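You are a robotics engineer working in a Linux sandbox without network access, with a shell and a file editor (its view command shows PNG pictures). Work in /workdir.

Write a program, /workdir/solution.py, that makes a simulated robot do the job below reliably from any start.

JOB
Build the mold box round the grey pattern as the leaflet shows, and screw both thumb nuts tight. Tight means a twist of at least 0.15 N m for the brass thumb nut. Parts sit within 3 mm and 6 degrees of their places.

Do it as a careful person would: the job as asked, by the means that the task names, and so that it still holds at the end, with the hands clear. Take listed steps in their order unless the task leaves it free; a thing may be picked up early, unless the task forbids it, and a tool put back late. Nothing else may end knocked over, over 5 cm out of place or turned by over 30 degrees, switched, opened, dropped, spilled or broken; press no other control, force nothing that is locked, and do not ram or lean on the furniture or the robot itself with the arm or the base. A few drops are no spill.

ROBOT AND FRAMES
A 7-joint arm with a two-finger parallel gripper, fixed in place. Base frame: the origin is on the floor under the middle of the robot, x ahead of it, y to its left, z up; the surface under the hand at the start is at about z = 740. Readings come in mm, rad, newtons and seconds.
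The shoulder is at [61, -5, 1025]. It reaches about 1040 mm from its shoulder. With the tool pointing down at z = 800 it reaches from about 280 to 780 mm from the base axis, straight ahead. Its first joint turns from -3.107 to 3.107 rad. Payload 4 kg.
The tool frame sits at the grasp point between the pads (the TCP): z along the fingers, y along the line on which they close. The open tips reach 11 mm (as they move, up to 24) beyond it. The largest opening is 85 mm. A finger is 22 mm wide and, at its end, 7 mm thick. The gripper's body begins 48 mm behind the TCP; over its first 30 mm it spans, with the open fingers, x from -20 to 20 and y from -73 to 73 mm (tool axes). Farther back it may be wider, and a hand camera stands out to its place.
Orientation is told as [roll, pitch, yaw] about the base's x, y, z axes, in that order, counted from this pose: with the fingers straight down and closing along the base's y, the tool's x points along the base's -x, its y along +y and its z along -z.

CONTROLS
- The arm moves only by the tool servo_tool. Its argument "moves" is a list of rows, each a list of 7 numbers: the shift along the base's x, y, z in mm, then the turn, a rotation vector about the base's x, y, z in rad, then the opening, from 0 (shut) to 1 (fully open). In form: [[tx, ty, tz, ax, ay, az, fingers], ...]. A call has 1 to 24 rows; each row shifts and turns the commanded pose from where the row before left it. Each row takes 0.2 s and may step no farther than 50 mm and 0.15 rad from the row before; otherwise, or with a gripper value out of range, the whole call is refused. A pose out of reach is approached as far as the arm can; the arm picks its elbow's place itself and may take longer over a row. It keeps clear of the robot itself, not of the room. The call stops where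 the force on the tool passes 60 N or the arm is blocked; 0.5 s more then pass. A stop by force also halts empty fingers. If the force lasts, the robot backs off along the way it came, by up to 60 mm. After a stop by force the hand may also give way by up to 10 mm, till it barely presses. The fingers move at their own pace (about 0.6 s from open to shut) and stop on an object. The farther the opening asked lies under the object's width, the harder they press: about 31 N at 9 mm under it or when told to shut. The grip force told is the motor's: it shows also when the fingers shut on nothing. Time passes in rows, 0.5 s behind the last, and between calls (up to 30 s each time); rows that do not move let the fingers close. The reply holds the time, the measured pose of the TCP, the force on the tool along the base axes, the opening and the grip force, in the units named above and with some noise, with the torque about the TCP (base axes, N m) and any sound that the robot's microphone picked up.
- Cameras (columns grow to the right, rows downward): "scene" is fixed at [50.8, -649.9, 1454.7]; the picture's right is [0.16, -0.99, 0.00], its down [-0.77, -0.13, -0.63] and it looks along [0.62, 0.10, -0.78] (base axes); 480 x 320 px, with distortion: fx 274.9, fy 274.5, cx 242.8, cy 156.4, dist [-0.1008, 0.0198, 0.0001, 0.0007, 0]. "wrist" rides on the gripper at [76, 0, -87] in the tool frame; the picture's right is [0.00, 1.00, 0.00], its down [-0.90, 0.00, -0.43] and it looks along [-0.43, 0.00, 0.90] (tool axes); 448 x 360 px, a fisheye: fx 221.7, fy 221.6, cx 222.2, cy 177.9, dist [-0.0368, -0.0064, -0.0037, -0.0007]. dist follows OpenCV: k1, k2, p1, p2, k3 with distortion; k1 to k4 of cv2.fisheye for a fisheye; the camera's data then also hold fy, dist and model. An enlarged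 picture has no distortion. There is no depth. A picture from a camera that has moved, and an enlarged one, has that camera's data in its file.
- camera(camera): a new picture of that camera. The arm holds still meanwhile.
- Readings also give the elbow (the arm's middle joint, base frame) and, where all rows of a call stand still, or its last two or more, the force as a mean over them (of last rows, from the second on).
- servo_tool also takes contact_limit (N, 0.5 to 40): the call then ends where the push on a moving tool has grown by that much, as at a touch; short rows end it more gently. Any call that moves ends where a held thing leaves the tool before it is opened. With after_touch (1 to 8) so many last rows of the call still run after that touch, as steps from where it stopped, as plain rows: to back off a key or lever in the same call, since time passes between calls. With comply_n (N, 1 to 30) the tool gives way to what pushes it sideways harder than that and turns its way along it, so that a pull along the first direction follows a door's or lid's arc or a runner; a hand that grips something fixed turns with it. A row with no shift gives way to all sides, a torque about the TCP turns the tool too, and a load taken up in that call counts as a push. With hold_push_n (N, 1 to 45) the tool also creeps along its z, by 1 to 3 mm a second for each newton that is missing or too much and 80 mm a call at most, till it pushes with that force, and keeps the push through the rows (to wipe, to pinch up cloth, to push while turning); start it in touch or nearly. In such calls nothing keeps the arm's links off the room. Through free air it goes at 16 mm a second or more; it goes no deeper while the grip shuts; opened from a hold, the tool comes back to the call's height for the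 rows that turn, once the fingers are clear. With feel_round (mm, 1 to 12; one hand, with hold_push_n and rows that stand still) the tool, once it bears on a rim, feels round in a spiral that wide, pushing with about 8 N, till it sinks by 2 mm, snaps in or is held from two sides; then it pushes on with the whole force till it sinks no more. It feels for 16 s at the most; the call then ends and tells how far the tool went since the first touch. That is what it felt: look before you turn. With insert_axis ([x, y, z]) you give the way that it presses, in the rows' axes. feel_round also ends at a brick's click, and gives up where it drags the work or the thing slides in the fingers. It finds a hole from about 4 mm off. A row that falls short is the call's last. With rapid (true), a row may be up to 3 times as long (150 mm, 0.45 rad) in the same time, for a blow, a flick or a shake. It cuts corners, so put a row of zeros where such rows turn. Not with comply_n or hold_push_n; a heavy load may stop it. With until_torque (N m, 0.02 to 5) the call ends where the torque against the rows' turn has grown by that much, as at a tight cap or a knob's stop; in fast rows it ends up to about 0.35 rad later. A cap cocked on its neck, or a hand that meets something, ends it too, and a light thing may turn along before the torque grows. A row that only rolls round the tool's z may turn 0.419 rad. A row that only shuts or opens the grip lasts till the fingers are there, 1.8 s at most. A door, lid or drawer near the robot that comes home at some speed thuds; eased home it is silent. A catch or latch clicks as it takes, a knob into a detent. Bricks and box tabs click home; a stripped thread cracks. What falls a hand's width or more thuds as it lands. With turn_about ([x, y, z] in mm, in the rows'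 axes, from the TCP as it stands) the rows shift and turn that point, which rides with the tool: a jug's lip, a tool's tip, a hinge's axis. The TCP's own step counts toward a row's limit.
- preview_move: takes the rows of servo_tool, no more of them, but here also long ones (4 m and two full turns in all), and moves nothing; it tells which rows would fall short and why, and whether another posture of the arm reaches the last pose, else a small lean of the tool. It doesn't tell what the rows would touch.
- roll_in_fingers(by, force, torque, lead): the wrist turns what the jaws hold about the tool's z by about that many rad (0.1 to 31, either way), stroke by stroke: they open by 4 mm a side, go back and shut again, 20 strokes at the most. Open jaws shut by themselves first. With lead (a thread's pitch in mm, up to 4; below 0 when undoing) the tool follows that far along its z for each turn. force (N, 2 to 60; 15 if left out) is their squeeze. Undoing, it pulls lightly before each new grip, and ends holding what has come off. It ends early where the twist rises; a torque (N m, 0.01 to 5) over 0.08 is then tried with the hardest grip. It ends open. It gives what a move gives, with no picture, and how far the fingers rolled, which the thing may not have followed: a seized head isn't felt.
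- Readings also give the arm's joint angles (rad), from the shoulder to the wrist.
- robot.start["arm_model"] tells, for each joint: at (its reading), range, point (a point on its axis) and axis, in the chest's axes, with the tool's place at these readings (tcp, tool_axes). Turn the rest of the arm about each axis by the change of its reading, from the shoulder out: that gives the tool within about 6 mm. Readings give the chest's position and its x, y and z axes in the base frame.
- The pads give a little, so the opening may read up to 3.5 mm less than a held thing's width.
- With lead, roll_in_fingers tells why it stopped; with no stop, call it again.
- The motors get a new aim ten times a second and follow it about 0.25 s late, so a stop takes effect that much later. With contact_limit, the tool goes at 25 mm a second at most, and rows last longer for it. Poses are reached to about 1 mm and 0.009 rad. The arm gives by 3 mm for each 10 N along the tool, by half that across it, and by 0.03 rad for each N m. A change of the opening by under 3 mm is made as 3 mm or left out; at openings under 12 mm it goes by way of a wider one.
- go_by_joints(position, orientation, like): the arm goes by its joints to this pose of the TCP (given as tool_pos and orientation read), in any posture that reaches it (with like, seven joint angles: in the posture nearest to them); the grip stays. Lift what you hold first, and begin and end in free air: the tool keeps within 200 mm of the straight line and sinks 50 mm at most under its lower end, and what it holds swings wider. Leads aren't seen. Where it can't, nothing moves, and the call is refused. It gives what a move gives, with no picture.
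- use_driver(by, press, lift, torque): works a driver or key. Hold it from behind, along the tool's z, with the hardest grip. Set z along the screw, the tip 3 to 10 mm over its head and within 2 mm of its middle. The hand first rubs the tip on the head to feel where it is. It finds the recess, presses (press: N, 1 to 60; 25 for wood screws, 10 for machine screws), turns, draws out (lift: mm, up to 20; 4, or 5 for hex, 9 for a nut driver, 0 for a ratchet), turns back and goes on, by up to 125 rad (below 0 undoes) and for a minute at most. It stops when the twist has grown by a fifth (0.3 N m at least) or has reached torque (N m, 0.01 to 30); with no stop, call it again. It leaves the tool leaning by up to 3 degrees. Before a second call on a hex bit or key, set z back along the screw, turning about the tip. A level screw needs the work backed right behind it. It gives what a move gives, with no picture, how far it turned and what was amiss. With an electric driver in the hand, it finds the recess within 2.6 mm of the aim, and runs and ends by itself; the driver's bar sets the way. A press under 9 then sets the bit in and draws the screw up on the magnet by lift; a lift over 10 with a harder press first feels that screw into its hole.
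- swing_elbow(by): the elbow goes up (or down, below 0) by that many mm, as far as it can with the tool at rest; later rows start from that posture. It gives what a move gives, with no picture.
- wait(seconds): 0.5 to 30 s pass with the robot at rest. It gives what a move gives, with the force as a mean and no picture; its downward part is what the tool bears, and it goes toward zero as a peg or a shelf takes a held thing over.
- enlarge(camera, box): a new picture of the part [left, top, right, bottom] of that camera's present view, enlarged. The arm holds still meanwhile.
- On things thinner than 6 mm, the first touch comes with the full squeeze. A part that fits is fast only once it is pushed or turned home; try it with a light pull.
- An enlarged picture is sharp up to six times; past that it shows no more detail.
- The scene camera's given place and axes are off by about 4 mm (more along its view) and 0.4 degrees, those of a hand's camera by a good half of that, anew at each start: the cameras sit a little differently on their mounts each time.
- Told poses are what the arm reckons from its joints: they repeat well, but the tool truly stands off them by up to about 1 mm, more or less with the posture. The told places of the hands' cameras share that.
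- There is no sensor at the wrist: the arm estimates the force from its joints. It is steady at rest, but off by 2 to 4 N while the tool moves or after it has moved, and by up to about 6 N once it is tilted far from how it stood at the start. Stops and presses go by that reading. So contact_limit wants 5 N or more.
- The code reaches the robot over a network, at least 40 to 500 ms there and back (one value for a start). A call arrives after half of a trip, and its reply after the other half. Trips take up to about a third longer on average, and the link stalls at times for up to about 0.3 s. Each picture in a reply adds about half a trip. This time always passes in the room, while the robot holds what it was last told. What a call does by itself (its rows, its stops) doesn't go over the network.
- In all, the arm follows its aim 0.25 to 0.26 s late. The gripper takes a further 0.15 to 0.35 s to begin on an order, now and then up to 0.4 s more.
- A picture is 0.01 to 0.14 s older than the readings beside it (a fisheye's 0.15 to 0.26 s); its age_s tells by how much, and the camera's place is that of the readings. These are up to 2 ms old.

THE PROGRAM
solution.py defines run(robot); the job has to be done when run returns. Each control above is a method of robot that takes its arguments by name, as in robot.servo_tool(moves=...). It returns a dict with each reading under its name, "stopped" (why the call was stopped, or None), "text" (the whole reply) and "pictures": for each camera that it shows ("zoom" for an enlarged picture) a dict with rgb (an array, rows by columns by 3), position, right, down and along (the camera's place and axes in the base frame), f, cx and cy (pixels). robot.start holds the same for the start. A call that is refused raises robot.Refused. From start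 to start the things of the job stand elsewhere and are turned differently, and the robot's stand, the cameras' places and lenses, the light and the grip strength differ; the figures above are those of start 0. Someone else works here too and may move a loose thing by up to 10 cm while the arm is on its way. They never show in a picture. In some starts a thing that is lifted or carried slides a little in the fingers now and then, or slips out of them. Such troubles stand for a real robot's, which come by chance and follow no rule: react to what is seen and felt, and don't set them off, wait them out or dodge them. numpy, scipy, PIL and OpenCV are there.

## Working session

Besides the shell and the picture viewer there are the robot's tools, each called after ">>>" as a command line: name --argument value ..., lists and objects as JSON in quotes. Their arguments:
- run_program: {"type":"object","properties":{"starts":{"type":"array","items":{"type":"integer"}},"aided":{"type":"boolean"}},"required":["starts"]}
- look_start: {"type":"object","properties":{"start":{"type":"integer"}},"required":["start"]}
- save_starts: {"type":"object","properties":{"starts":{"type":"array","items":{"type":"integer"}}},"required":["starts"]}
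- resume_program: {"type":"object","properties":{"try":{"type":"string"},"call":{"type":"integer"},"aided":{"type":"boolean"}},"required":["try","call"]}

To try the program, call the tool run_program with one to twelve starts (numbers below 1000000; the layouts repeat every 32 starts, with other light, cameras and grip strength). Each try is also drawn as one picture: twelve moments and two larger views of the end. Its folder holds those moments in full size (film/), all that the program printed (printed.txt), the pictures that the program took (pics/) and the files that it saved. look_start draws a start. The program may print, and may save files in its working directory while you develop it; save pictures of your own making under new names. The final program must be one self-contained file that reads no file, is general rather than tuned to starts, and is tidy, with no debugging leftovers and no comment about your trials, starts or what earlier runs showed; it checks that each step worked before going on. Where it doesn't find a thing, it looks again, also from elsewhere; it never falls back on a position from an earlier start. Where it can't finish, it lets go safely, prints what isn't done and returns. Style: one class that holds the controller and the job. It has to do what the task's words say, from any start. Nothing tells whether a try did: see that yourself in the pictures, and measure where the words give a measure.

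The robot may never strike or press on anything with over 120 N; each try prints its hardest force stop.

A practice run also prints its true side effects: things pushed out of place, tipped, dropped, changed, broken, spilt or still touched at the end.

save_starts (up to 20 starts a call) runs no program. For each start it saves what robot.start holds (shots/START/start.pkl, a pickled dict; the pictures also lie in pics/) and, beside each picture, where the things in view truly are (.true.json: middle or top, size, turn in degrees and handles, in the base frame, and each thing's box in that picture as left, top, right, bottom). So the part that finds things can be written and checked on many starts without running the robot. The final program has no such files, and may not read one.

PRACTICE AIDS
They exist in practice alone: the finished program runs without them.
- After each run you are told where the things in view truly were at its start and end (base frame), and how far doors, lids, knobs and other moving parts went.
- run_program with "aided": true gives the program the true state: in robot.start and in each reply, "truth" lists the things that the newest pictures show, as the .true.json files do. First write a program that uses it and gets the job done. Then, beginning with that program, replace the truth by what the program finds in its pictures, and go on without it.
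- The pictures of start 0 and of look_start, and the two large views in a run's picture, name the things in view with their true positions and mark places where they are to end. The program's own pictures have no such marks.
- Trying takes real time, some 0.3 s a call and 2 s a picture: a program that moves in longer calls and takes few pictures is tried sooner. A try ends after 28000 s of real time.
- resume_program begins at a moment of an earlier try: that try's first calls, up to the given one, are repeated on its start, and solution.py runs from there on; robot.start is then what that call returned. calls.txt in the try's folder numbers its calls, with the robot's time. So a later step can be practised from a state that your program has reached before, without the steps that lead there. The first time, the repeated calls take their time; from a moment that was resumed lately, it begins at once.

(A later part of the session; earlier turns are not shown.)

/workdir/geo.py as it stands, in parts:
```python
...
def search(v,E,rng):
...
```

>>> run_program --starts '[49,17,113,145,177,209,58,59]' --aided true

```text
start 49: the program ran to its end; ended at 1316 s after 451 calls; force stops 0; side effects: none; picture: runs/032_start49/film.png
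truly, at the start (base frame, mm): grooved mold base middle [486.0, -501.0, 789.0], turned 117.0 degrees; grey hexagon pattern middle [567.0, -232.0, 757.0], turned -62.0 degrees; blue mold wall middle [635.0, -338.0, 771.0], turned -135.0 degrees; orange mold wall middle [409.0, -600.0, 771.0], turned -45.0 degrees; blue mold wall middle [681.0, -384.0, 771.0], turned -135.0 degrees; orange mold wall middle [365.0, -643.0, 771.0], turned -45.0 degrees; black clamp bar middle [627.0, -572.0, 754.0], turned -146.0 degrees; white pouring cone middle [360.0, -338.0, 758.0], turned 168.0 degrees; brass thumb nut middle [280.0, -628.0, 756.0], turned 48.0 degrees; brass thumb nut middle [331.0, -408.0, 747.0], turned -74.0 degrees; small red hexagon middle [773.0, -94.0, 748.0], turned -135.0 degrees
truly, at the end (base frame, mm): grooved mold base middle [486.0, -501.0, 789.0], turned 117.0 degrees; grey hexagon pattern middle [486.0, -501.0, 769.0], turned -63.0 degrees; blue mold wall middle [520.0, -483.0, 783.0], turned 117.0 degrees; orange mold wall middle [505.0, -537.0, 783.0], turned 27.0 degrees; blue mold wall middle [452.0, -518.0, 783.0], turned 117.0 degrees; orange mold wall middle [468.0, -464.0, 783.0], turned 27.0 degrees; black clamp bar middle [486.0, -501.0, 810.0], turned 117.0 degrees; white pouring cone middle [486.0, -501.0, 821.0], turned 179.0 degrees; brass thumb nut middle [519.0, -565.0, 822.0], turned 49.0 degrees; brass thumb nut middle [453.0, -436.0, 822.0], turned -73.0 degrees; brown project board middle [522.0, -494.0, 750.0], turned -135.0 degrees; leaflet middle [701.0, -701.0, 873.0], turned -135.0 degrees
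truly, parts that move: brown kit box inner wall turns from 90 (shut) to 0 (open) degrees: -0 at the start, -0 to -0 on the way, -0 at the end
While trying to put in blue wall 2: the blue wall slipped out of the fingers.
While trying to put in bar 1: the bar slipped out of the fingers.
The mold box is built and both nuts are tight.

start 17: the program ran to its end; ended at 1080 s after 438 calls; force stops 0; side effects: none; picture: runs/032_start17/film.png
truly, at the start (base frame, mm): grooved mold base middle [486.0, -501.0, 789.0], turned 117.0 degrees; grey hexagon pattern middle [567.0, -232.0, 757.0], turned -62.0 degrees; blue mold wall middle [635.0, -338.0, 771.0], turned -135.0 degrees; orange mold wall middle [409.0, -600.0, 771.0], turned -45.0 degrees; blue mold wall middle [681.0, -384.0, 771.0], turned -135.0 degrees; orange mold wall middle [365.0, -643.0, 771.0], turned -45.0 degrees; black clamp bar middle [627.0, -572.0, 754.0], turned -146.0 degrees; white pouring cone middle [360.0, -338.0, 758.0], turned 168.0 degrees; brass thumb nut middle [280.0, -628.0, 756.0], turned 48.0 degrees; brass thumb nut middle [331.0, -408.0, 747.0], turned -74.0 degrees; small red hexagon middle [773.0, -94.0, 748.0], turned -135.0 degrees
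truly, at the end (base frame, mm): grooved mold base middle [486.0, -502.0, 789.0], turned 117.0 degrees; grey hexagon pattern middle [486.0, -501.0, 769.0], turned -62.0 degrees; blue mold wall middle [520.0, -484.0, 783.0], turned 117.0 degrees; orange mold wall middle [505.0, -538.0, 783.0], turned 27.0 degrees; blue mold wall middle [453.0, -519.0, 783.0], turned 117.0 degrees; orange mold wall middle [467.0, -465.0, 783.0], turned 27.0 degrees; black clamp bar middle [486.0, -501.0, 810.0], turned 117.0 degrees; white pouring cone middle [486.0, -502.0, 821.0], turned 177.0 degrees; brass thumb nut middle [453.0, -438.0, 822.0], turned 49.0 degrees; brass thumb nut middle [519.0, -565.0, 822.0], turned -71.0 degrees; brown project board middle [522.0, -494.0, 750.0], turned -135.0 degrees; leaflet middle [701.0, -701.0, 873.0], turned -135.0 degrees
truly, parts that move: brown kit box inner wall turns from 90 (shut) to 0 (open) degrees: -0 at the start, -0 to -0 on the way, -0 at the end
While trying to put in pattern 1: the pattern slipped out of the fingers.
While trying to put in nut 2: the fingers did not close on the nut.
The mold box is built and both nuts are tight.

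start 113: the program ran to its end; ended at 1088 s after 416 calls; force stops 0; side effects: none; picture: runs/032_start113/film.png
truly, at the start (base frame, mm): grooved mold base middle [486.0, -501.0, 789.0], turned 117.0 degrees; grey hexagon pattern middle [567.0, -232.0, 757.0], turned -62.0 degrees; blue mold wall middle [635.0, -338.0, 771.0], turned -135.0 degrees; orange mold wall middle [409.0, -600.0, 771.0], turned -45.0 degrees; blue mold wall middle [681.0, -384.0, 771.0], turned -135.0 degrees; orange mold wall middle [365.0, -643.0, 771.0], turned -45.0 degrees; black clamp bar middle [627.0, -572.0, 754.0], turned -146.0 degrees; white pouring cone middle [360.0, -338.0, 758.0], turned 168.0 degrees; brass thumb nut middle [280.0, -628.0, 756.0], turned 48.0 degrees; brass thumb nut middle [331.0, -408.0, 747.0], turned -74.0 degrees; small red hexagon middle [773.0, -94.0, 748.0], turned -135.0 degrees; brown kit box left front ear middle [871.0, 14.0, 741.0], turned to -0.0 degrees (shut 90.0, open 0.0); black packet middle [832.0, -162.0, 749.0], turned -132.0 degrees
truly, at the end (base frame, mm): grooved mold base middle [486.0, -501.0, 789.0], turned 117.0 degrees; grey hexagon pattern middle [486.0, -501.0, 769.0], turned -63.0 degrees; blue mold wall middle [520.0, -484.0, 783.0], turned 117.0 degrees; orange mold wall middle [505.0, -537.0, 783.0], turned 27.0 degrees; blue mold wall middle [452.0, -519.0, 783.0], turned 117.0 degrees; orange mold wall middle [467.0, -465.0, 783.0], turned 27.0 degrees; black clamp bar middle [485.0, -500.0, 810.0], turned 117.0 degrees; white pouring cone middle [486.0, -501.0, 821.0], turned 150.0 degrees; brass thumb nut middle [519.0, -565.0, 822.0], turned 48.0 degrees; brass thumb nut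 middle [453.0, -437.0, 822.0], turned -87.0 degrees; brown project board middle [522.0, -494.0, 750.0], turned -135.0 degrees; leaflet middle [701.0, -701.0, 873.0], turned -135.0 degrees
truly, parts that move: brown kit box left front ear turns from 90 (shut) to 0 (open) degrees: -0 at the start, -0 to -0 on the way, -0 at the end; brown kit box inner wall turns from 90 (shut) to 0 (open) degrees: -0 at the start, -0 to -0 on the way, -0 at the end
The mold box is built and both nuts are tight.

start 145: the program ran to its end; ended at 1090 s after 432 calls; force stops 0; side effects: none; picture: runs/032_start145/film.png
truly, at the start (base frame, mm): grooved mold base middle [486.0, -501.0, 789.0], turned 117.0 degrees; grey hexagon pattern middle [567.0, -232.0, 757.0], turned -62.0 degrees; blue mold wall middle [635.0, -338.0, 771.0], turned -135.0 degrees; orange mold wall middle [409.0, -600.0, 771.0], turned -45.0 degrees; blue mold wall middle [681.0, -384.0, 771.0], turned -135.0 degrees; orange mold wall middle [365.0, -643.0, 771.0], turned -45.0 degrees; black clamp bar middle [627.0, -572.0, 754.0], turned -146.0 degrees; white pouring cone middle [360.0, -338.0, 758.0], turned 168.0 degrees; brass thumb nut middle [280.0, -628.0, 756.0], turned 48.0 degrees; brass thumb nut middle [331.0, -408.0, 747.0], turned -74.0 degrees
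truly, at the end (base frame, mm): grooved mold base middle [485.0, -501.0, 789.0], turned 117.0 degrees; grey hexagon pattern middle [486.0, -502.0, 769.0], turned -63.0 degrees; blue mold wall middle [520.0, -484.0, 783.0], turned 117.0 degrees; orange mold wall middle [505.0, -538.0, 783.0], turned 27.0 degrees; blue mold wall middle [452.0, -519.0, 783.0], turned 117.0 degrees; orange mold wall middle [467.0, -465.0, 783.0], turned 27.0 degrees; black clamp bar middle [486.0, -502.0, 810.0], turned -63.0 degrees; white pouring cone middle [486.0, -502.0, 821.0], turned 150.0 degrees; brass thumb nut middle [453.0, -437.0, 822.0], turned 62.0 degrees; brass thumb nut middle [518.0, -565.0, 822.0], turned -89.0 degrees; brown project board middle [522.0, -494.0, 750.0], turned -135.0 degrees; leaflet middle [701.0, -701.0, 873.0], turned -135.0 degrees
truly, parts that move: brown kit box inner wall turns from 90 (shut) to 0 (open) degrees: -0 at the start, -0 to -0 on the way, -0 at the end
While trying to put in bar 1: the fingers did not close on the bar.
The mold box is built and both nuts are tight.

start 177: the program ran to its end; ended at 1088 s after 430 calls; force stops 0; side effects: none; picture: runs/032_start177/film.png
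truly, at the start (base frame, mm): grooved mold base middle [486.0, -501.0, 789.0], turned 117.0 degrees; grey hexagon pattern middle [567.0, -232.0, 757.0], turned -62.0 degrees; blue mold wall middle [635.0, -338.0, 771.0], turned -135.0 degrees; orange mold wall middle [409.0, -600.0, 771.0], turned -45.0 degrees; blue mold wall middle [681.0, -384.0, 771.0], turned -135.0 degrees; orange mold wall middle [365.0, -643.0, 771.0], turned -45.0 degrees; black clamp bar middle [627.0, -572.0, 754.0], turned -146.0 degrees; white pouring cone middle [360.0, -338.0, 758.0], turned 168.0 degrees; brass thumb nut middle [280.0, -628.0, 756.0], turned 48.0 degrees; brass thumb nut middle [331.0, -408.0, 747.0], turned -74.0 degrees; brown project board middle [522.0, -494.0, 750.0], turned -135.0 degrees
truly, at the end (base frame, mm): grooved mold base middle [486.0, -501.0, 789.0], turned 117.0 degrees; grey hexagon pattern middle [486.0, -501.0, 769.0], turned -63.0 degrees; blue mold wall middle [520.0, -484.0, 783.0], turned 118.0 degrees; orange mold wall middle [505.0, -537.0, 783.0], turned 27.0 degrees; blue mold wall middle [452.0, -519.0, 783.0], turned 118.0 degrees; orange mold wall middle [467.0, -465.0, 783.0], turned 27.0 degrees; black clamp bar middle [486.0, -501.0, 810.0], turned 117.0 degrees; white pouring cone middle [486.0, -501.0, 821.0], turned 180.0 degrees; brass thumb nut middle [519.0, -565.0, 822.0], turned 63.0 degrees; brass thumb nut middle [453.0, -437.0, 822.0], turned -73.0 degrees; brown project board middle [522.0, -494.0, 750.0], turned -135.0 degrees; leaflet middle [701.0, -701.0, 873.0], turned -135.0 degrees
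truly, parts that move: brown kit box inner wall turns from 90 (shut) to 0 (open) degrees: -0 at the start, -0 to -0 on the way, -0 at the end
The mold box is built and both nuts are tight.

start 209: the program ran to its end; ended at 1379 s after 512 calls; force stops 0; side effects: none; picture: runs/032_start209/film.png
truly, at the start (base frame, mm): grooved mold base middle [486.0, -501.0, 789.0], turned 117.0 degrees; grey hexagon pattern middle [567.0, -232.0, 757.0], turned -62.0 degrees; blue mold wall middle [635.0, -338.0, 771.0], turned -135.0 degrees; orange mold wall middle [409.0, -600.0, 771.0], turned -45.0 degrees; blue mold wall middle [681.0, -384.0, 771.0], turned -135.0 degrees; orange mold wall middle [365.0, -643.0, 771.0], turned -45.0 degrees; black clamp bar middle [627.0, -572.0, 754.0], turned -146.0 degrees; white pouring cone middle [360.0, -338.0, 758.0], turned 168.0 degrees; brass thumb nut middle [280.0, -628.0, 756.0], turned 48.0 degrees; brass thumb nut middle [331.0, -408.0, 747.0], turned -74.0 degrees; small red hexagon middle [773.0, -94.0, 748.0], turned -135.0 degrees
truly, at the end (base frame, mm): grooved mold base middle [486.0, -501.0, 789.0], turned 117.0 degrees; grey hexagon pattern middle [487.0, -501.0, 769.0], turned -63.0 degrees; blue mold wall middle [520.0, -483.0, 783.0], turned 117.0 degrees; orange mold wall middle [505.0, -537.0, 783.0], turned 27.0 degrees; blue mold wall middle [452.0, -518.0, 783.0], turned 117.0 degrees; orange mold wall middle [467.0, -464.0, 783.0], turned 27.0 degrees; black clamp bar middle [486.0, -501.0, 810.0], turned 117.0 degrees; white pouring cone middle [487.0, -501.0, 821.0], turned 179.0 degrees; brass thumb nut middle [519.0, -565.0, 822.0], turned 46.0 degrees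; brass thumb nut middle [453.0, -437.0, 822.0], turned -74.0 degrees; brown project board middle [522.0, -494.0, 750.0], turned -135.0 degrees; leaflet middle [701.0, -701.0, 873.0], turned -135.0 degrees
truly, parts that move: brown kit box inner wall turns from 90 (shut) to 0 (open) degrees: -0 at the start, -0 to -0 on the way, -0 at the end; brown kit box wall top turns from 90 (shut) to 0 (open) degrees: -0 at the start, -0 to -0 on the way, -0 at the end
While trying to put in blue wall 2: the blue wall slipped out of the fingers.
The mold box is built and both nuts are tight.

start 58: the program ran to its end; ended at 980 s after 379 calls; force stops 0; side effects: none; picture: runs/032_start58/film.png
truly, at the start (base frame, mm): grooved mold base middle [683.0, 44.0, 789.0], turned -95.0 degrees; grey hexagon pattern middle [568.0, 207.0, 757.0], turned -123.0 degrees; blue mold wall middle [638.0, 210.0, 771.0], turned -90.0 degrees; orange mold wall middle [663.0, -135.0, 771.0], turned 0.0 degrees; blue mold wall middle [703.0, 210.0, 771.0], turned -90.0 degrees; orange mold wall middle [663.0, -197.0, 771.0], turned 0.0 degrees; black clamp bar middle [794.0, -32.0, 754.0], turned -89.0 degrees; white pouring cone middle [509.0, 51.0, 767.0], turned -16.0 degrees; brass thumb nut middle [542.0, -5.0, 756.0], turned -67.0 degrees; brass thumb nut middle [397.0, -34.0, 747.0], turned -112.0 degrees; small red hexagon middle [563.0, 480.0, 748.0], turned -90.0 degrees; black packet middle [653.0, 474.0, 749.0], turned -87.0 degrees; brown kit box left front ear middle [556.0, 626.0, 741.0], turned to -0.0 degrees (shut 90.0, open 0.0)
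truly, at the end (base frame, mm): grooved mold base middle [682.0, 44.0, 789.0], turned -94.0 degrees; grey hexagon pattern middle [681.0, 44.0, 769.0], turned -94.0 degrees; blue mold wall middle [719.0, 42.0, 783.0], turned -94.0 degrees; orange mold wall middle [679.0, 3.0, 783.0], turned -4.0 degrees; blue mold wall middle [644.0, 47.0, 783.0], turned -94.0 degrees; orange mold wall middle [684.0, 85.0, 783.0], turned -4.0 degrees; black clamp bar middle [682.0, 44.0, 810.0], turned 86.0 degrees; white pouring cone middle [681.0, 45.0, 821.0], turned 10.0 degrees; brass thumb nut middle [687.0, 116.0, 822.0], turned -78.0 degrees; brass thumb nut middle [676.0, -27.0, 822.0], turned -145.0 degrees; brown project board middle [668.0, 20.0, 750.0], turned -90.0 degrees; leaflet middle [942.0, 42.0, 873.0], turned -89.0 degrees
truly, parts that move: brown kit box left front ear turns from 90 (shut) to 0 (open) degrees: -0 at the start, -0 to -0 on the way, -0 at the end; brown kit box inner wall turns from 90 (shut) to 0 (open) degrees: -0 at the start, -0 to -0 on the way, -0 at the end
The mold box is built and both nuts are tight.

start 59: the program ran to its end; ended at 970 s after 386 calls; force stops 0; side effects: none; picture: runs/032_start59/film.png
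truly, at the start (base frame, mm): grooved mold base middle [389.0, -458.0, 789.0], turned -31.0 degrees; grey hexagon pattern middle [563.0, -249.0, 757.0], turned -93.0 degrees; blue mold wall middle [564.0, -338.0, 771.0], turned -135.0 degrees; orange mold wall middle [338.0, -600.0, 771.0], turned -45.0 degrees; blue mold wall middle [610.0, -384.0, 771.0], turned -135.0 degrees; orange mold wall middle [294.0, -643.0, 771.0], turned -45.0 degrees; black clamp bar middle [506.0, -574.0, 754.0], turned -127.0 degrees; white pouring cone middle [306.0, -333.0, 758.0], turned -9.0 degrees; brass thumb nut middle [202.0, -378.0, 747.0], turned -173.0 degrees; brass thumb nut middle [200.0, -583.0, 756.0], turned 109.0 degrees; brown project board middle [451.0, -494.0, 750.0], turned -135.0 degrees
truly, at the end (base frame, mm): grooved mold base middle [389.0, -458.0, 789.0], turned -31.0 degrees; grey hexagon pattern middle [389.0, -459.0, 769.0], turned -31.0 degrees; blue mold wall middle [409.0, -426.0, 783.0], turned 149.0 degrees; orange mold wall middle [424.0, -479.0, 783.0], turned -121.0 degrees; blue mold wall middle [369.0, -491.0, 783.0], turned 149.0 degrees; orange mold wall middle [354.0, -437.0, 783.0], turned -121.0 degrees; black clamp bar middle [389.0, -459.0, 810.0], turned -31.0 degrees; white pouring cone middle [389.0, -458.0, 821.0], turned -25.0 degrees; brass thumb nut middle [450.0, -496.0, 822.0], turned -158.0 degrees; brass thumb nut middle [327.0, -421.0, 822.0], turned 107.0 degrees; brown project board middle [451.0, -494.0, 750.0], turned -135.0 degrees; leaflet middle [643.0, -686.0, 873.0], turned -135.0 degrees
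truly, parts that move: brown kit box inner wall turns from 90 (shut) to 0 (open) degrees: -0 at the start, -0 to -0 on the way, -0 at the end
The mold box is built and both nuts are tight.
```

```bash
cd /workdir; cat > rolls.py <<'E'
import glob,re,sys
for f in sorted(glob.glob(sys.argv[1]+'/log.txt')):
    seq=[];cur=None
    for l in open(f):
        if '=== tighten' in l: cur=[]; seq.append(cur)
        m=re.search(r"fingers rolled: ([\d.-]+)', 'strokes: (\d+)'(.*?)\]",l)
        if m and cur is not None: cur.append('%.1f/%s%s'%(float(m[1]),m[2],'!' if 'rose' in m[3] else ('?' if m[3] else '')))
    if seq: print(f[5:-8],' | '.join(' '.join(c) for c in seq))
E
python rolls.py 'runs/032*'; grep -B7 -A8 'did not close' runs/032_start17/log.txt runs/032_start145/log.txt | cut -d/ -f3- | cut -c1-230
```

```text
032_start113 17.3/6 15.5/6 4.7/4! 0.0/2! | 16.6/6 15.7/6 5.6/4! 0.0/2!
032_start145 17.1/6 15.7/6 4.7/4! 0.0/2! | 16.6/6 12.6/5 8.3/5! 0.0/2!
032_start17 17.3/6 15.5/6 5.2/4! 0.0/2! | 16.6/6 12.6/5 8.8/5! 0.0/2!
032_start177 17.1/6 15.7/6 5.2/4! 0.0/2! | 16.6/6 15.7/6 5.2/4! 0.0/2!
032_start209 17.1/6 12.6/5 8.3/5! 0.0/2! | 16.6/6 15.7/6 5.6/4! 0.0/2!
032_start49 17.1/6 15.7/6 6.1/6! 5.3/5! | 16.6/6 15.7/6 5.6/4! 0.9/2!
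032_start58 17.1/6 15.5/6 5.2/4! 0.0/2! | 17.1/6 15.7/6 5.2/4! 0.0/2!
032_start59 17.5/6 12.6/5 7.9/5! 0.0/2! | 17.1/6 15.7/6 4.7/4! 0.0/2!
log.txt- 301  526 lower True nut [ 0.09 -0.11 -1.08]
log.txt- 303  528 === build nut 15:08:31
log.txt- 306  530 base 94 [ 486.14 -500.26] 117.07 0.75 ERR [-0.29 -0.69 -0.47] y0.1 tilt 0
log.txt- 308  534 examine nut [93, 95] onbase [72.   0.1 63.8] t0.7 y-104.9 0.83 ERR [0.24 0.78 1.26] y0.0 tilt 0 1s
log.txt- 308  534 === build nut 15:08:36
log.txt- 312  540 examine nut [96, 97] [ 330.9 -407.3  747.5] t0.0 y0.0 0.85 ERR [-0.08  0.69  0.47] y-0.0 tilt 0 1s
log.txt- 312  540 plan 0.25 [ 329.1 -405.5  766.6] t171.0 y-45.0 roll 3.36 str -293 28 41 True grip [-0.4 -0.  19.3] t171.0 y-45.4 1.1s
log.txt: 317  550 !!! While trying to put in nut 2: the fingers did not close on the nut.
log.txt- 317  550 recover
log.txt- 319  552 === build nut 15:08:49
log.txt- 321  554 examine FAILED nut 99 [ 331. -407.  747.] 0.04 0s
log.txt- 327  563 examine nut [101, 102] [ 274.5 -415.3  747.5] t0.0 y-0.2 0.81 ERR [0.49 0.73 0.47] y-0.0 tilt 0 1s
log.txt- 327  563 plan 0.25 [ 273.2 -413.   766.6] t171.0 y-60.2 roll 3.19 str -316 28 41 True grip [-0.4 -0.  19.3] t171.0 y-60.3 1.1s
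log.txt- 333  573 picked w 27.2 [-0.4  0.  18.4] t171.0 y-60.1
log.txt- 336  578 grip 104 [-0.48  0.11 18.21] ax [160.  -3.] 0.80 ERR [-0.79 -0.98 -0.66] y-0.0 tilt 1
log.txt- 337  578 base 105 [ 486.99 -499.82] 117.05 0.89 ERR [-0.13 -1.53 -0.48] y0.1 tilt 0
--
log.txt- 212  370 draw_out bar
log.txt- 212  370 stroke 32.88066197416443 [ 615.  -553.8  754.1] t0.0 y34.1 [-12.34  18.22   0.  ] [ 638.8 -591.3  777.2] t160.1 y-56.5 (45, False)
log.txt- 215  378   stop touch [623.8, -572.0, 776.4] [1.2, -4.6, -0.5]
log.txt- 217  383 drawn to [ 615.  -553.8  754.1] t0.0 y34.1
log.txt- 217  383 === build bar 15:06:08
log.txt- 221  390 examine bar [69, 70] [ 615.8 -555.5  754.7] t2.7 y33.4 0.81 ERR [-0.16  0.47  0.69] y0.4 tilt 0 5s
log.txt- 221  390 plan 3.99 [ 613.  -552.2  777.9] t169.3 y33.5 roll 4.50 str -9 24 37 False grip [ 0.   0.  23.6] t172.0 y-0.2 0.0s
log.txt: 230  410 !!! While trying to put in bar 1: the fingers did not close on the bar.
log.txt- 230  410 recover
log.txt- 232  413 === build bar 15:06:37
log.txt- 236  421 examine bar [72, 73] [ 624.2 -567.3  754.1] t0.0 y33.4 0.75 ERR [-0.79 -0.27  0.07] y-0.6 tilt 0 4s
log.txt- 236  421 plan NONE [ 624.2 -567.3  754.1] t0.0 y33.4
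log.txt- 236  421 draw_out bar
log.txt- 236  421 stroke 5.044850911774115 [ 612.7 -555.6  754.1] t0.0 y56.1 [-22.04  33.38   0.  ] [ 683.8 -553.6  778. ] t158.7 y-57.6 (0, False)
log.txt- 240  431   stop touch [664.9, -526.9, 777.6] [-0.1, -1.9, -0.6]
log.txt- 242  436 drawn to [ 612.7 -555.6  754.1] t0.0 y56.1
```

```bash
cd /workdir; awk '/blue wall slipped/{f=1} /=== build orange/{f=0} f' runs/032_start209/log.txt | cut -c1-230
```

```text
 102  232 !!! While trying to put in blue wall 2: the blue wall slipped out of the fingers.
 102  232 recover
 104  236 === build blue wall 15:03:13
 107  239 base 35 [ 485.78 -501.6 ] 117.01 0.72 ERR [-0.41  0.49  0.33] y0.0 tilt 0
 110  247 examine blue wall [34, 36] onbase [-0.3 37.7 17.7] t0.1 y180.0 0.66 ERR [-0.39  0.11 -0.68] y-0.0 tilt 0 1s
 110  247 === build blue wall 15:03:21
 114  256 examine blue wall [37, 38] [ 620.5 -323.   756. ] t101.6 y44.6 0.85 ERR [-0.48 -0.03  0.01] y-0.4 tilt 102 4s
 114  256 plan NONE [ 620.5 -323.   756. ] t101.6 y44.6
 114  256 draw_out blue wall
 121  256 stroke 17.18857385627652 [ 605.5 -286.   750.9] t90.0 y44.6 [-15.04  37.07   0.  ] [ 620.5 -323.   782.1] t180.0 y-129.7 (0, True)
 123  269   stop touch [620.3, -322.8, 783.2] [1.2, 0.8, 0.0]
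 126  280 drawn to [ 605.5 -286.   750.9] t90.0 y44.6
 126  280 === build blue wall 15:03:56
 130  288 examine blue wall [39, 40] [ 615.9 -313.4  750.9] t90.0 y44.8 0.74 ERR [-0.13  0.57 -0.06] y-0.2 tilt 90 3s
 130  288 plan NONE [ 615.9 -313.4  750.9] t90.0 y44.8
 130  288 draw_out blue wall
 146  288 stroke 9.991573996659584 [ 704.6 -225.4  750.9] t90.0 y44.8 [88.72 88.06  0.  ] [ 564.8 -364.2  774.6] t180.0 y44.8 (14, False)
 153  318 drawn to [ 704.6 -225.4  750.9] t90.0 y44.8
 153  318 === build blue wall 15:04:32
 157  329 examine blue wall [41, 42] [ 705.3 -224.3  750.9] t90.0 y44.9 0.62 ERR [ 0.29 -0.34 -0.06] y-0.1 tilt 90 3s
 158  329 plan 7.70 [ 680.4 -249.2  771.4] t126.0 y44.9 roll 4.69 str -117 44 57 False grip [ 4.1  0.  40.5] t90.0 y0.0 0.1s
 163  340   stop touch [680.4, -249.6, 769.1] [-0.7, 2.0, 2.7]
 166  348 picked w 43.9 [ 4.9  0.  40.5] t90.1 y-0.2
 167  348 plan 4.12 [ 676.9 -224.1  838.8] t126.0 y-0.0 roll 3.69 str -306 5 18 False grip [-11.2   0.   42.7] t144.0 y180.0 0.1s
 168  348 rest at [ 704.9 -224.1  804.7] t90.0 y-88.0 0.9s
 171  356 grip 44 [ 4.67 -0.45 41.15] ax [   -7. -1000.] 0.74 ERR [-1.09 -0.25  1.13] y-16.3 tilt 89
 173  360   stop touch [704.5, -204.1, 841.0] [0.1, -0.4, 1.2]
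 175  367 === build blue wall 15:05:15
 179  376 examine blue wall [45, 46] [ 704.2 -223.6  804.7] t90.0 y3.5 0.62 ERR [-0.84  0.39 -0.33] y28.5 tilt 90 3s
 180  376 plan 4.11 [ 676.2 -223.6  838.8] t126.0 y-0.0 roll 3.69 str -307 5 18 False grip [-11.2  -0.   42.7] t144.0 y180.0 0.1s
 186  390 picked w 4.9 [-10.6   0.   42.6] t144.2 y180.0
 186  390 plan 0.05 [ 704.1 -224.2  798.8] t180.0 y-90.0 roll 1.91 str -48 5 18 True grip [ 0.   0.  28.3] t180.0 y0.0 0.0s
 187  390 rest at [ 704.1 -224.2  770.5] t0.0 y-90.0 0.8s
 190  398 grip 48 [-10.88   0.14  42.53] ax [-587.    0.] 0.74 ERR [-0.42 -0.05  0.53] y-0.2 tilt 0
 192  402   stop touch [704.2, -189.8, 799.3] [-0.1, 0.2, 0.9]
 194  408 === build blue wall 15:05:55
 199  422 examine blue wall [49, 50] [ 703.3 -223.6  770.5] t0.0 y-90.4 0.74 ERR [ 0.27  0.43 -0.48] y-0.4 tilt 0 4s
 199  422 plan 0.04 [ 703.3 -223.6  798.8] t180.0 y-90.4 roll 1.90 str -49 5 18 True grip [ 0.   0.  28.3] t180.0 y0.0 0.0s
 205  436 picked w 4.9 [-0.6  0.  29. ] t179.7 y-0.0
 208  442 grip 52 [-0.78  0.11 31.78] ax [ 5. -0.] 0.80 ERR [ 0.33 -0.08 -2.22] y-0.4 tilt 0
 209  442 base 53 [ 485.7  -501.18] 116.98 0.82 ERR [0.03 0.35 0.33] y-0.0 tilt 0
 212  450 grip 54 [-0.77  0.12 34.8 ] ax [4. 1.] 0.78 ERR [-0.41 -0.01  0.6 ] y0.1 tilt 0
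 213  450 base 55 [ 485.51 -500.5 ] 116.94 0.78 ERR [-0.67  0.21  0.33] y-0.1 tilt 0
 221  463 align 4 [-0.41 -0.14  0.33] 1.4 mrad roll 2.85 str -60
 222  463   stop touch [519.8, -483.9, 817.8] [-0.9, -0.1, 1.9]
 222  466 lower True blue wall [-0.01 -0.14  0.33]
 224  469 === build blue wall 15:06:58
 227  472 base 57 [ 486.1  -501.15] 117.03 0.65 ERR [ 0.05 -0.17  0.33] y0.0 tilt 0
 229  479 examine blue wall [56, 58] onbase [-0.3 37.5 17.8] t0.3 y180.0 0.67 ERR [-0.47  0.53 -0.57] y0.0 tilt 0 1s
 229  479 === build blue wall 15:07:08
 232  482 base 60 [ 485.57 -501.19] 116.98 0.74 ERR [-0.46  0.08  0.33] y-0.0 tilt 0
 234  489 examine blue wall [59, 61] onbase [  0.3 -37.8  17.7] t0.3 y179.8 0.67 ERR [ 0.28  0.39 -0.64] y-0.2 tilt 0 1s
```

```bash
cd /workdir; sh build.sh; cp mold.py solution.py; rm -rf parts_v8; cp -r parts parts_v8; python -m pyflakes solution.py 2>&1 | head; ls runs | sed 's/.*start//' | sort -n | uniq | tr '\n' ' '; cat parts/20_see.py
```

```text
python3.13: No module named pyflakes
0 1 2 3 4 5 6 7 8 9 10 11 12 13 14 15 16 17 18 19 20 21 22 23 24 25 26 27 32 33 34 36 37 38 41 42 46 47 49 58 59 64 65 68 69 71 72 76 77 81 98 99 102 106 107 113 128 129 131 132 133 135 136 137 140 141 142 143 145 177 209 
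    # ------------------------------------------------------------------ finding shapes in pictures

    def hidden(self, points, source, shape, pose, margin):
        """Which points a shape, grown by the margin, hides from a source."""
        local = (np.r_[points, [source]] - pose[:3, 3]) @ pose[:3, :3]
        hit = np.zeros(len(points), bool)
        for planes in shape["hulls"]:
            height = local @ planes[:, :3].T + planes[:, 3] - margin
            near, far = height[:-1], height[-1]
            share = near / (near - far + 1e-9)
            enter = np.where(near > 0, np.where(far > 0, 2, share), 0).max(1)
            leave = np.where((far > 0) & (near <= 0), share, 1).min(1)
            hit |= enter < leave
        return hit

    def visible(self, view, shape, pose, others=(), key="edges"):
        """The samples of a shape's edges or skin that a view can show."""
        source = view["eye"][:3, 3]
        samples = shape[key]
        ray = self.unit((source - pose[:3, 3]) @ pose[:3, :3] - samples[:, 0])
        if key == "edges":
            a, b = (samples[:, 2] * ray).sum(1), (samples[:, 3] * ray).sum(1)
            sharp = (samples[:, 2] * samples[:, 3]).sum(1) < SHARP
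            samples = samples[np.where(sharp, np.maximum(a, b) > 0.02, a * b < 0)]
        else:
            samples = samples[(samples[:, 1] * ray).sum(1) > 0.25]
        points = self.carried(pose, samples[:, 0])
        hit = self.hidden(points, source, shape, pose, -0.35)
        for other, place, margin in others:
            hit |= self.hidden(points, source, other, place, margin)
        return samples[~hit]

    def normals(self, view, pose, edges):
        """Where edge samples lie in a view, and the directions across them."""
        pixels = self.project(view, self.carried(pose, edges[:, 0]))
        along = self.unit(self.project(view, self.carried(pose, edges[:, 0] + 0.1 * edges[:, 1])) - pixels)
        return pixels, along[:, ::-1] * [-1, 1]

    @staticmethod
    def tones(view):
        """A view's picture, smoothed, as lightness and two colour differences."""
        if "tones" not in view:
            mix = np.array([[1 / 3, 1 / 3, 1 / 3], [1, -1, 0], [0, 1, -1]], np.float32)
            view["tones"] = cv2.GaussianBlur(view["rgb"].astype(np.float32) @ mix.T, (0, 0), 0.8)
        return view["tones"]

    def seek_edges(self, view, pose, edges, reach):
        """The pictured edge nearest to each sample: its pixel, the direction across it and how clear it is."""
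        pixels, across = self.normals(view, pose, edges)
        steps = np.arange(-reach - 2, reach + 2.01, 0.5)
        line = pixels[:, None] + across[:, None] * steps[:, None]
        along = across[:, None, ::-1] * [-1, 1]
        left, centre, right = (cv2.remap(self.tones(view), (line + aside * along).astype(np.float32), None,
                                         cv2.INTER_CUBIC, borderMode=cv2.BORDER_REPLICATE) for aside in (-1.5, 0, 1.5))
        profile = (left + centre + right) / 3
        rise = np.linalg.norm(profile[:, 2:] - profile[:, :-2], axis=2)
        askew = (np.linalg.norm(right - left, axis=2)[:, 1:-1] / 3 / (rise + 1))[:, 1:-1]
        slope = rise / (profile[..., :1].mean(1) + 20)
        before, middle, after = slope[:, :-2], slope[:, 1:-1], slope[:, 2:]
        clear = np.clip((middle - np.percentile(slope, 15, axis=1)[:, None] - 0.004) / 0.016, 0, None)
        true = np.exp(-(askew / 0.55) ** 4) * ((middle >= before) & (middle >= after))
        merit = np.sqrt(np.minimum(clear, 6)) * true
        best = (merit * np.exp(-0.7 * (steps[2:-2] / reach) ** 2)).argmax(1)
        a, b, c, clear, true = (m[np.arange(len(edges)), best] for m in (before, middle, after, clear, true))
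        offset = steps[2:-2][best] + 0.25 * np.clip((a - c) / np.minimum(a - 2 * b + c, -1e-9), -2, 2)
        inside = ((pixels > 3) & (pixels < np.array(view["rgb"].shape[1::-1]) - 4)).all(1)
        return pixels + across * offset[:, None], across, np.minimum(clear, 1) * true * inside, inside

    @staticmethod
    def sorted_by_direction(across):
        """Each edge sample's direction, as one of eight, and a weight that lets the rare directions count."""
        bins = np.round(np.arctan2(across[:, 1], across[:, 0]) * 16 / TURN).astype(int) % 8
        weights = (np.bincount(bins)[bins] + 1).astype(np.float32) ** -0.4
        return bins, weights / weights.sum()

    def adjust(self, scenes, slack, reaches):
        """Finds the numbers x, each about within its slack, at which scenes(x) fit their pictures best.

        scenes(x) lists (view, shape, pose, what may hide it). Returns x and each scene's share of edges found."""
        x, slack = np.zeros(len(slack)), np.array(slack, float)
        for reach in reaches:
            samples = [self.visible(*scene) for scene in scenes(x)]
            if min(map(len, samples)) < 8:
                return x, np.zeros(len(samples))
            found = [self.seek_edges(view, pose, edges, reach) for (view, _, pose, _), edges in zip(scenes(x), samples)]

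            def misses(y):
                return [((self.project(view, self.carried(pose, edges[:, 0])) - hit[0]) * hit[1]).sum(1)
                        for (view, _, pose, _), edges, hit in zip(scenes(y), samples, found)]

            trust = np.concatenate([hit[2] for hit in found])
            miss = np.concatenate(misses(x))
            slopes = np.array([np.concatenate(misses(x + step)) - miss for step in np.diag(slack) * 1e-3]).T * 1e3
            change = np.zeros(len(x))
            for spread in np.geomspace(2 * reach, max(0.7, reach / 3), 6):
                weight = 0.5 * trust / (1 + ((miss + slopes @ change) / spread) ** 2) ** 2
                change = -np.linalg.solve((slopes.T * weight) @ slopes + np.eye(len(x)),
                                          (slopes.T * weight) @ miss + x / slack)
            x = x + change * slack
        scores = []
        for (view, _, pose, _), (_, across, trust, inside), miss in zip(scenes(x), found, misses(x)):
            weights = self.sorted_by_direction(across)[1]
            tolerance = max(1.2, 0.4 * self.sharpness(view, pose[:3, 3]))
            scores.append(weights @ (trust * np.exp(-(miss / tolerance) ** 2)) / max(weights @ inside, 0.6))
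        return x, np.array(scores)

    @staticmethod
    def sharpness(view, point):
        """Pixels to a mm at a point."""
        return view["f"] / np.linalg.norm(point - view["eye"][:3, 3])

    def screens(self, view, name, pose):
        """What may hide a thing in a view: the hand, what it holds, and the things round about."""
        hand = self.hand(view["width"])
        screens = [(dict(hulls=hand["hulls"][:-1]), view["tool"], 1.5)]
        if view["held"] and view["held"][0] != name:
            screens.append((self.shapes[view["held"][0]], view["tool"] @ view["held"][1], 2.0))
        for other, place in self.fixed_things() + self.rack_under(name, pose):
            distance = np.linalg.norm((place - pose)[:2, 3])
            near = distance < self.shapes[other]["radius"] + self.shapes[name]["radius"] + 40
            if near and (other != name or distance > 20):
                screens.append((self.shapes[other], place, 0.2))
        return screens

    def fit(self, views, name, pose, slack, reach=2.0, axes=None):
        """A thing's pose, refined on views from within reach mm, and how well the worst view bears it out.

        The slack is for shifts along and turns about the axes, which are the thing's own unless given."""
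        axes = pose[:3, :3] if axes is None else axes
        screens = [self.screens(view, name, pose) for view in views]

        def varied(x):
            return self.pose(pose[:3, 3] + axes @ x[:3], self.turn(axes @ x[3:6]) @ pose[:3, :3])

        def scenes(x):
            place = varied(x)
            offsets = x[6:].reshape(-1, 3) if len(views) > 1 else [0]
            return [(view, self.shapes[name], self.shifted(place, offset), screen)
                    for view, offset, screen in zip(views, offsets, screens)]

        reach = np.clip(reach * self.sharpness(views[-1], pose[:3, 3]), 3, 16)
        x, scores = self.adjust(scenes, list(slack) + [0.3] * 3 * len(views) * (len(views) > 1),
                                np.geomspace(reach, 2, 4 + (reach > 8)))
        merit = min(scores * [min(1.0, 0.2 + 1.2 * self.coloured(*scene)) for scene in scenes(x)])
        return varied(x), merit - 0.1 * (name in PARTS and self.past_the_board(pose[:3, 3]))

    def chroma(self, view):
        """Lightness and the two colour ratios of each pixel, as logarithms, less the camera's colour cast."""
        red, green, blue = np.log(cv2.GaussianBlur(view["rgb"].astype(np.float32), (0, 0), 0.8) + 4).transpose(2, 0, 1)
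        return (red + green + blue) / 3, np.dstack([red - green, green - blue]) - self.cast

    def likeness(self, view, colour):
        """How like a colour each pixel is, 0 to 1."""
        if colour is None:
            return np.ones(view["rgb"].shape[:2])
        if colour not in view:
            light, ratios = self.chroma(view)
            spread, shades = COLOURS[colour]
            like = np.exp(-np.min([((ratios - shade) ** 2).sum(2) for shade in shades], 0) / spread ** 2)
            if colour == "black":
                like *= np.clip((4.7 - light) / 0.4, 0, 1)
            elif colour == "wood":
                like *= np.clip((light - cv2.GaussianBlur(light, (0, 0), 20)) / 0.2, 0, 1)
            elif colour == "brass":
                glare = np.clip((light - min(np.median(light) + 0.15, 5.2)) / 0.2, 0, 0.7)
                like = np.maximum(like, glare * np.clip((0.15 + 0.1 * ratios[..., 1] - ratios[..., 0]) / 0.1, 0, 1))
            view[colour] = like
        return view[colour]

    def coloured(self, view, shape, pose, others):
        """How far a thing's visible skin has the colour that it should."""
        skin = self.carried(pose, self.visible(view, shape, pose, others, "skin")[:, 0])
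        likes = self.sampled(view, self.likeness(view, shape["colour"]), skin)
        return likes.mean() if len(likes) else 0.0

    def responses(self, view):
        """For eight directions, how clear an edge lies across it at or next to each pixel, 0 to 1."""
        tones = self.tones(view)
        light = cv2.GaussianBlur(tones[..., 0], (0, 0), 2) + 20
        detail = (tones - cv2.GaussianBlur(tones, (0, 0), 3)) / light[..., None]
        gx, gy = (cv2.Sobel(detail, -1, *order) / 8 for order in ((1, 0), (0, 1)))
        xx, yy, xy = (cv2.GaussianBlur((a * b).sum(2), (0, 0), 0.8) for a, b in ((gx, gx), (gy, gy), (gx, gy)))
        size, angle = np.hypot(xx - yy, 2 * xy) ** 0.5, np.arctan2(2 * xy, xx - yy)
        size *= (size / (cv2.dilate(size, np.ones((5, 5))) + 1e-6))
        clear = np.clip(size / 0.025 - 0.1, 0, 1) ** 0.6
        return [cv2.dilate(clear * np.clip(4 * np.cos(angle - k * TURN / 8) - 2.6, 0, 1), np.ones((2, 2)))
                for k in range(8)]

    def overhead(self, view, middle, scale, size):
        """A view redrawn as if it looked straight down, with a point in its middle, at so many pixels to a mm."""
        eye = self.pose(view["eye"][:3, 3], np.diag([1.0, -1.0, -1.0]))
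        plan = dict(eye=eye, f=scale * (eye[2, 3] - middle[2]), cx=0.0, cy=0.0)
        plan["cx"], plan["cy"] = size // 2 - self.project(plan, middle[None])[0]
        grid = np.indices((size, size)).T.reshape(-1, 2)
        pixels = self.project(view, self.onto(plan, grid, middle[2])).astype(np.float32).reshape(size, size, 2)
        shrink = np.linalg.norm(pixels[size // 2, size // 2 + 1] - pixels[size // 2, size // 2])
        smooth = cv2.GaussianBlur(view["rgb"], (0, 0), max(0.01, 0.45 * (shrink - 1)))
        plan["rgb"] = cv2.remap(smooth, pixels, None, cv2.INTER_CUBIC, borderMode=cv2.BORDER_REPLICATE)
        plan["seen"] = ((pixels > 2) & (pixels < np.array(smooth.shape[1::-1]) - 3)).all(2)
        return plan

    @staticmethod
    def onto(view, pixels, height):
        """The points at a height that an enlarged picture shows at these pixels."""
        rays = np.c_[(pixels - [view["cx"], view["cy"]]) / view["f"], np.ones(len(pixels))] @ view["eye"][:3, :3].T
        return view["eye"][:3, 3] + rays * (height - view["eye"][2, 3]) / np.minimum(rays[:, 2:], -0.05)

    def ground(self, point):
        """The height of what lies under a point: the base, the board or the bare table."""
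        if self.board is None:
            return self.table + BOARD
        x, y, _ = abs((point - self.board[:3, 3]) @ self.board[:3, :3])
        return self.base[2, 3] if self.over_base(point) else self.table + BOARD * (x < 380 and y < 165)

    def over_base(self, point):
        x, y, _ = abs((point - self.base[:3, 3]) @ self.base[:3, :3])
        return x < 88 and y < 64

    def past_the_board(self, point):
        """Whether a point lies past the board's ends, where the kit's other things may pass for parts."""
        return self.board is not None and abs((point - self.board[:3, 3]) @ self.board[:3, 0]) > 380

    def ledges(self, point):
        """The heights of the tops of the built-in walls and bar, where a point is over the base."""
        return [self.base[2, 3] + self.seat(name, 0)[2, 3] + self.shapes[name]["corners"][:, 2].max()
                for name in ("blue wall", "bar") if (name, 0) in self.built and self.over_base(point)]

    def attitudes(self, name, thorough):
        """The ways in which a thing may lie."""
        folds = self.shapes[name]["folds"]
        if not folds:
            tilts = {"nut": range(15, 181, 15) if thorough else (25, 50, 75, 95, 180),
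                     "cone": range(20, 181, 15) if thorough else (50, 68, 180)}[name]
            return [np.eye(3)] + [self.turn(axis * tilt) for tilt in np.radians(tilts)
                                  for axis in self.ring(max(1, round((26 if thorough else 18) * np.sin(tilt))))]
        count = {2: 48, 4: 10, 6: 8}[folds]
        leans = [np.zeros(3)] + (list(self.ring(8 if thorough else 4) * 0.28) if name == "pattern" else [])
        rolls = [0]
        if name in self.astray and name == "pattern":
            leans += list(self.ring(12) * TURN / 4)
        elif name in self.astray:
            rolls = np.radians(range(-120, 121, 15) if thorough else (0, 55, -55, 90, -90))
        return [self.turn(UP * k * TURN / folds / count) @ self.turn(lean) @ self.turn([roll, 0, 0])
                for lean in leans for roll in rolls for k in range(count)]

    def match(self, view, name, attitudes, middle, within):
        """The poses near a point at which a thing's outline and colour suit a view, with their merits."""
        shape = self.shapes[name]
        scale = min(1.1 * self.sharpness(view, middle), np.clip(36 / shape["radius"], 0.6, 1.7))
        count = int(np.ceil(2 * within / np.clip(2.4 * shape["radius"], 56, 110)))
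        span = 2 * int(within * scale / count) + 2
        rim = int(1.6 * shape["radius"] * scale) + 4
        plan = self.overhead(view, middle, scale, count * span + 2 * rim)
        like = self.likeness(plan, shape["colour"] or "grey")
        maps = [cv2.GaussianBlur(m, (0, 0), 0.7) for m in self.responses(plan)] + [like]
        windows = np.lib.stride_tricks.sliding_window_view(np.where(plan["seen"], maps, 0.2).astype(np.float32),
                                                           (span, span), axis=(1, 2))
        found = []
        for corner in rim + span * np.indices((count, count)).T.reshape(-1, 2):
            if (like * plan["seen"])[corner[1]:corner[1] + span, corner[0]:corner[0] + span].max() < 0.4:
                continue
            centre = (corner + span // 2)[None]
            here = self.onto(plan, centre, middle[2])[0]
            floors = {self.ground(here + aside) for aside in self.ring(4) * (span / scale / 2 + 20) * (count == 1)}
            if name == "base":
                floors = {min(floor, self.table + BOARD) for floor in floors}
            elif name in self.astray:
                floors.update(self.ledges(here))
            ways = [(axes, floor - (shape["corners"] @ axes[2]).min()) for floor in floors for axes in attitudes]
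            merits = []
            for axes, height in ways:
                pose = self.pose(self.onto(plan, centre, height)[0], axes)
                edges, skin = self.visible(plan, shape, pose), self.visible(plan, shape, pose, key="skin")
                pixels, across = self.normals(plan, pose, edges[::len(edges) // 120 + 1])
                bins, weights = self.sorted_by_direction(across)
                inner = self.project(plan, self.carried(pose, skin[::len(skin) // 30 + 1, 0]))
                (u, v), (i, j) = (np.clip(p.round().astype(int) - span // 2, 0, len(like) - span).T
                                  for p in (pixels, inner))
                merits.append(np.tensordot(weights, windows[bins, v, u], 1) * (0.2 + 0.8 * windows[8, j, i].mean(0)))
            merits = np.array(merits, np.float32)
            best = merits.max(0)
            for v, u in np.argwhere((best == cv2.dilate(best, np.ones((5, 5)))) & (best > 0.2)):
                for k in np.argsort(-merits[:, v, u])[:3]:
                    point = self.onto(plan, (corner + [u, v])[None], ways[k][1])[0]
                    found.append((merits[k, v, u], self.pose(point, ways[k][0])))
        return sorted(found, key=lambda item: -item[0])

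    def slack(self, name):
        """How far a thing at rest may be off a rough pose."""
        if name in ("nut", "cone", "pattern"):
            return [3, 3, 3, 0.12, 0.12, 0.08]
        return [3, 3, 3, 0.12, 0.05, 0.05] if name in self.astray else [3, 3, 0.7, 0.02, 0.01, 0.05]

    def spot(self, view, name, middle, within, thorough=False):
        """The poses, fitted to one view, at which a thing may lie near a point, with their merits, the best first."""
        tried, found = [], []
        for _, pose in self.match(view, name, self.attitudes(name, thorough), middle, within):
            if len(tried) == 14:
                break
            if self.vacant(name, pose) and sum(np.linalg.norm(pose[:3, 3] - p) < 12 for p in tried) < 3 + 7 * thorough:
                tried.append(pose[:3, 3])
                found.append(self.fit([view], name, pose, self.slack(name)))
        return sorted(found, key=lambda item: -item[1])
```

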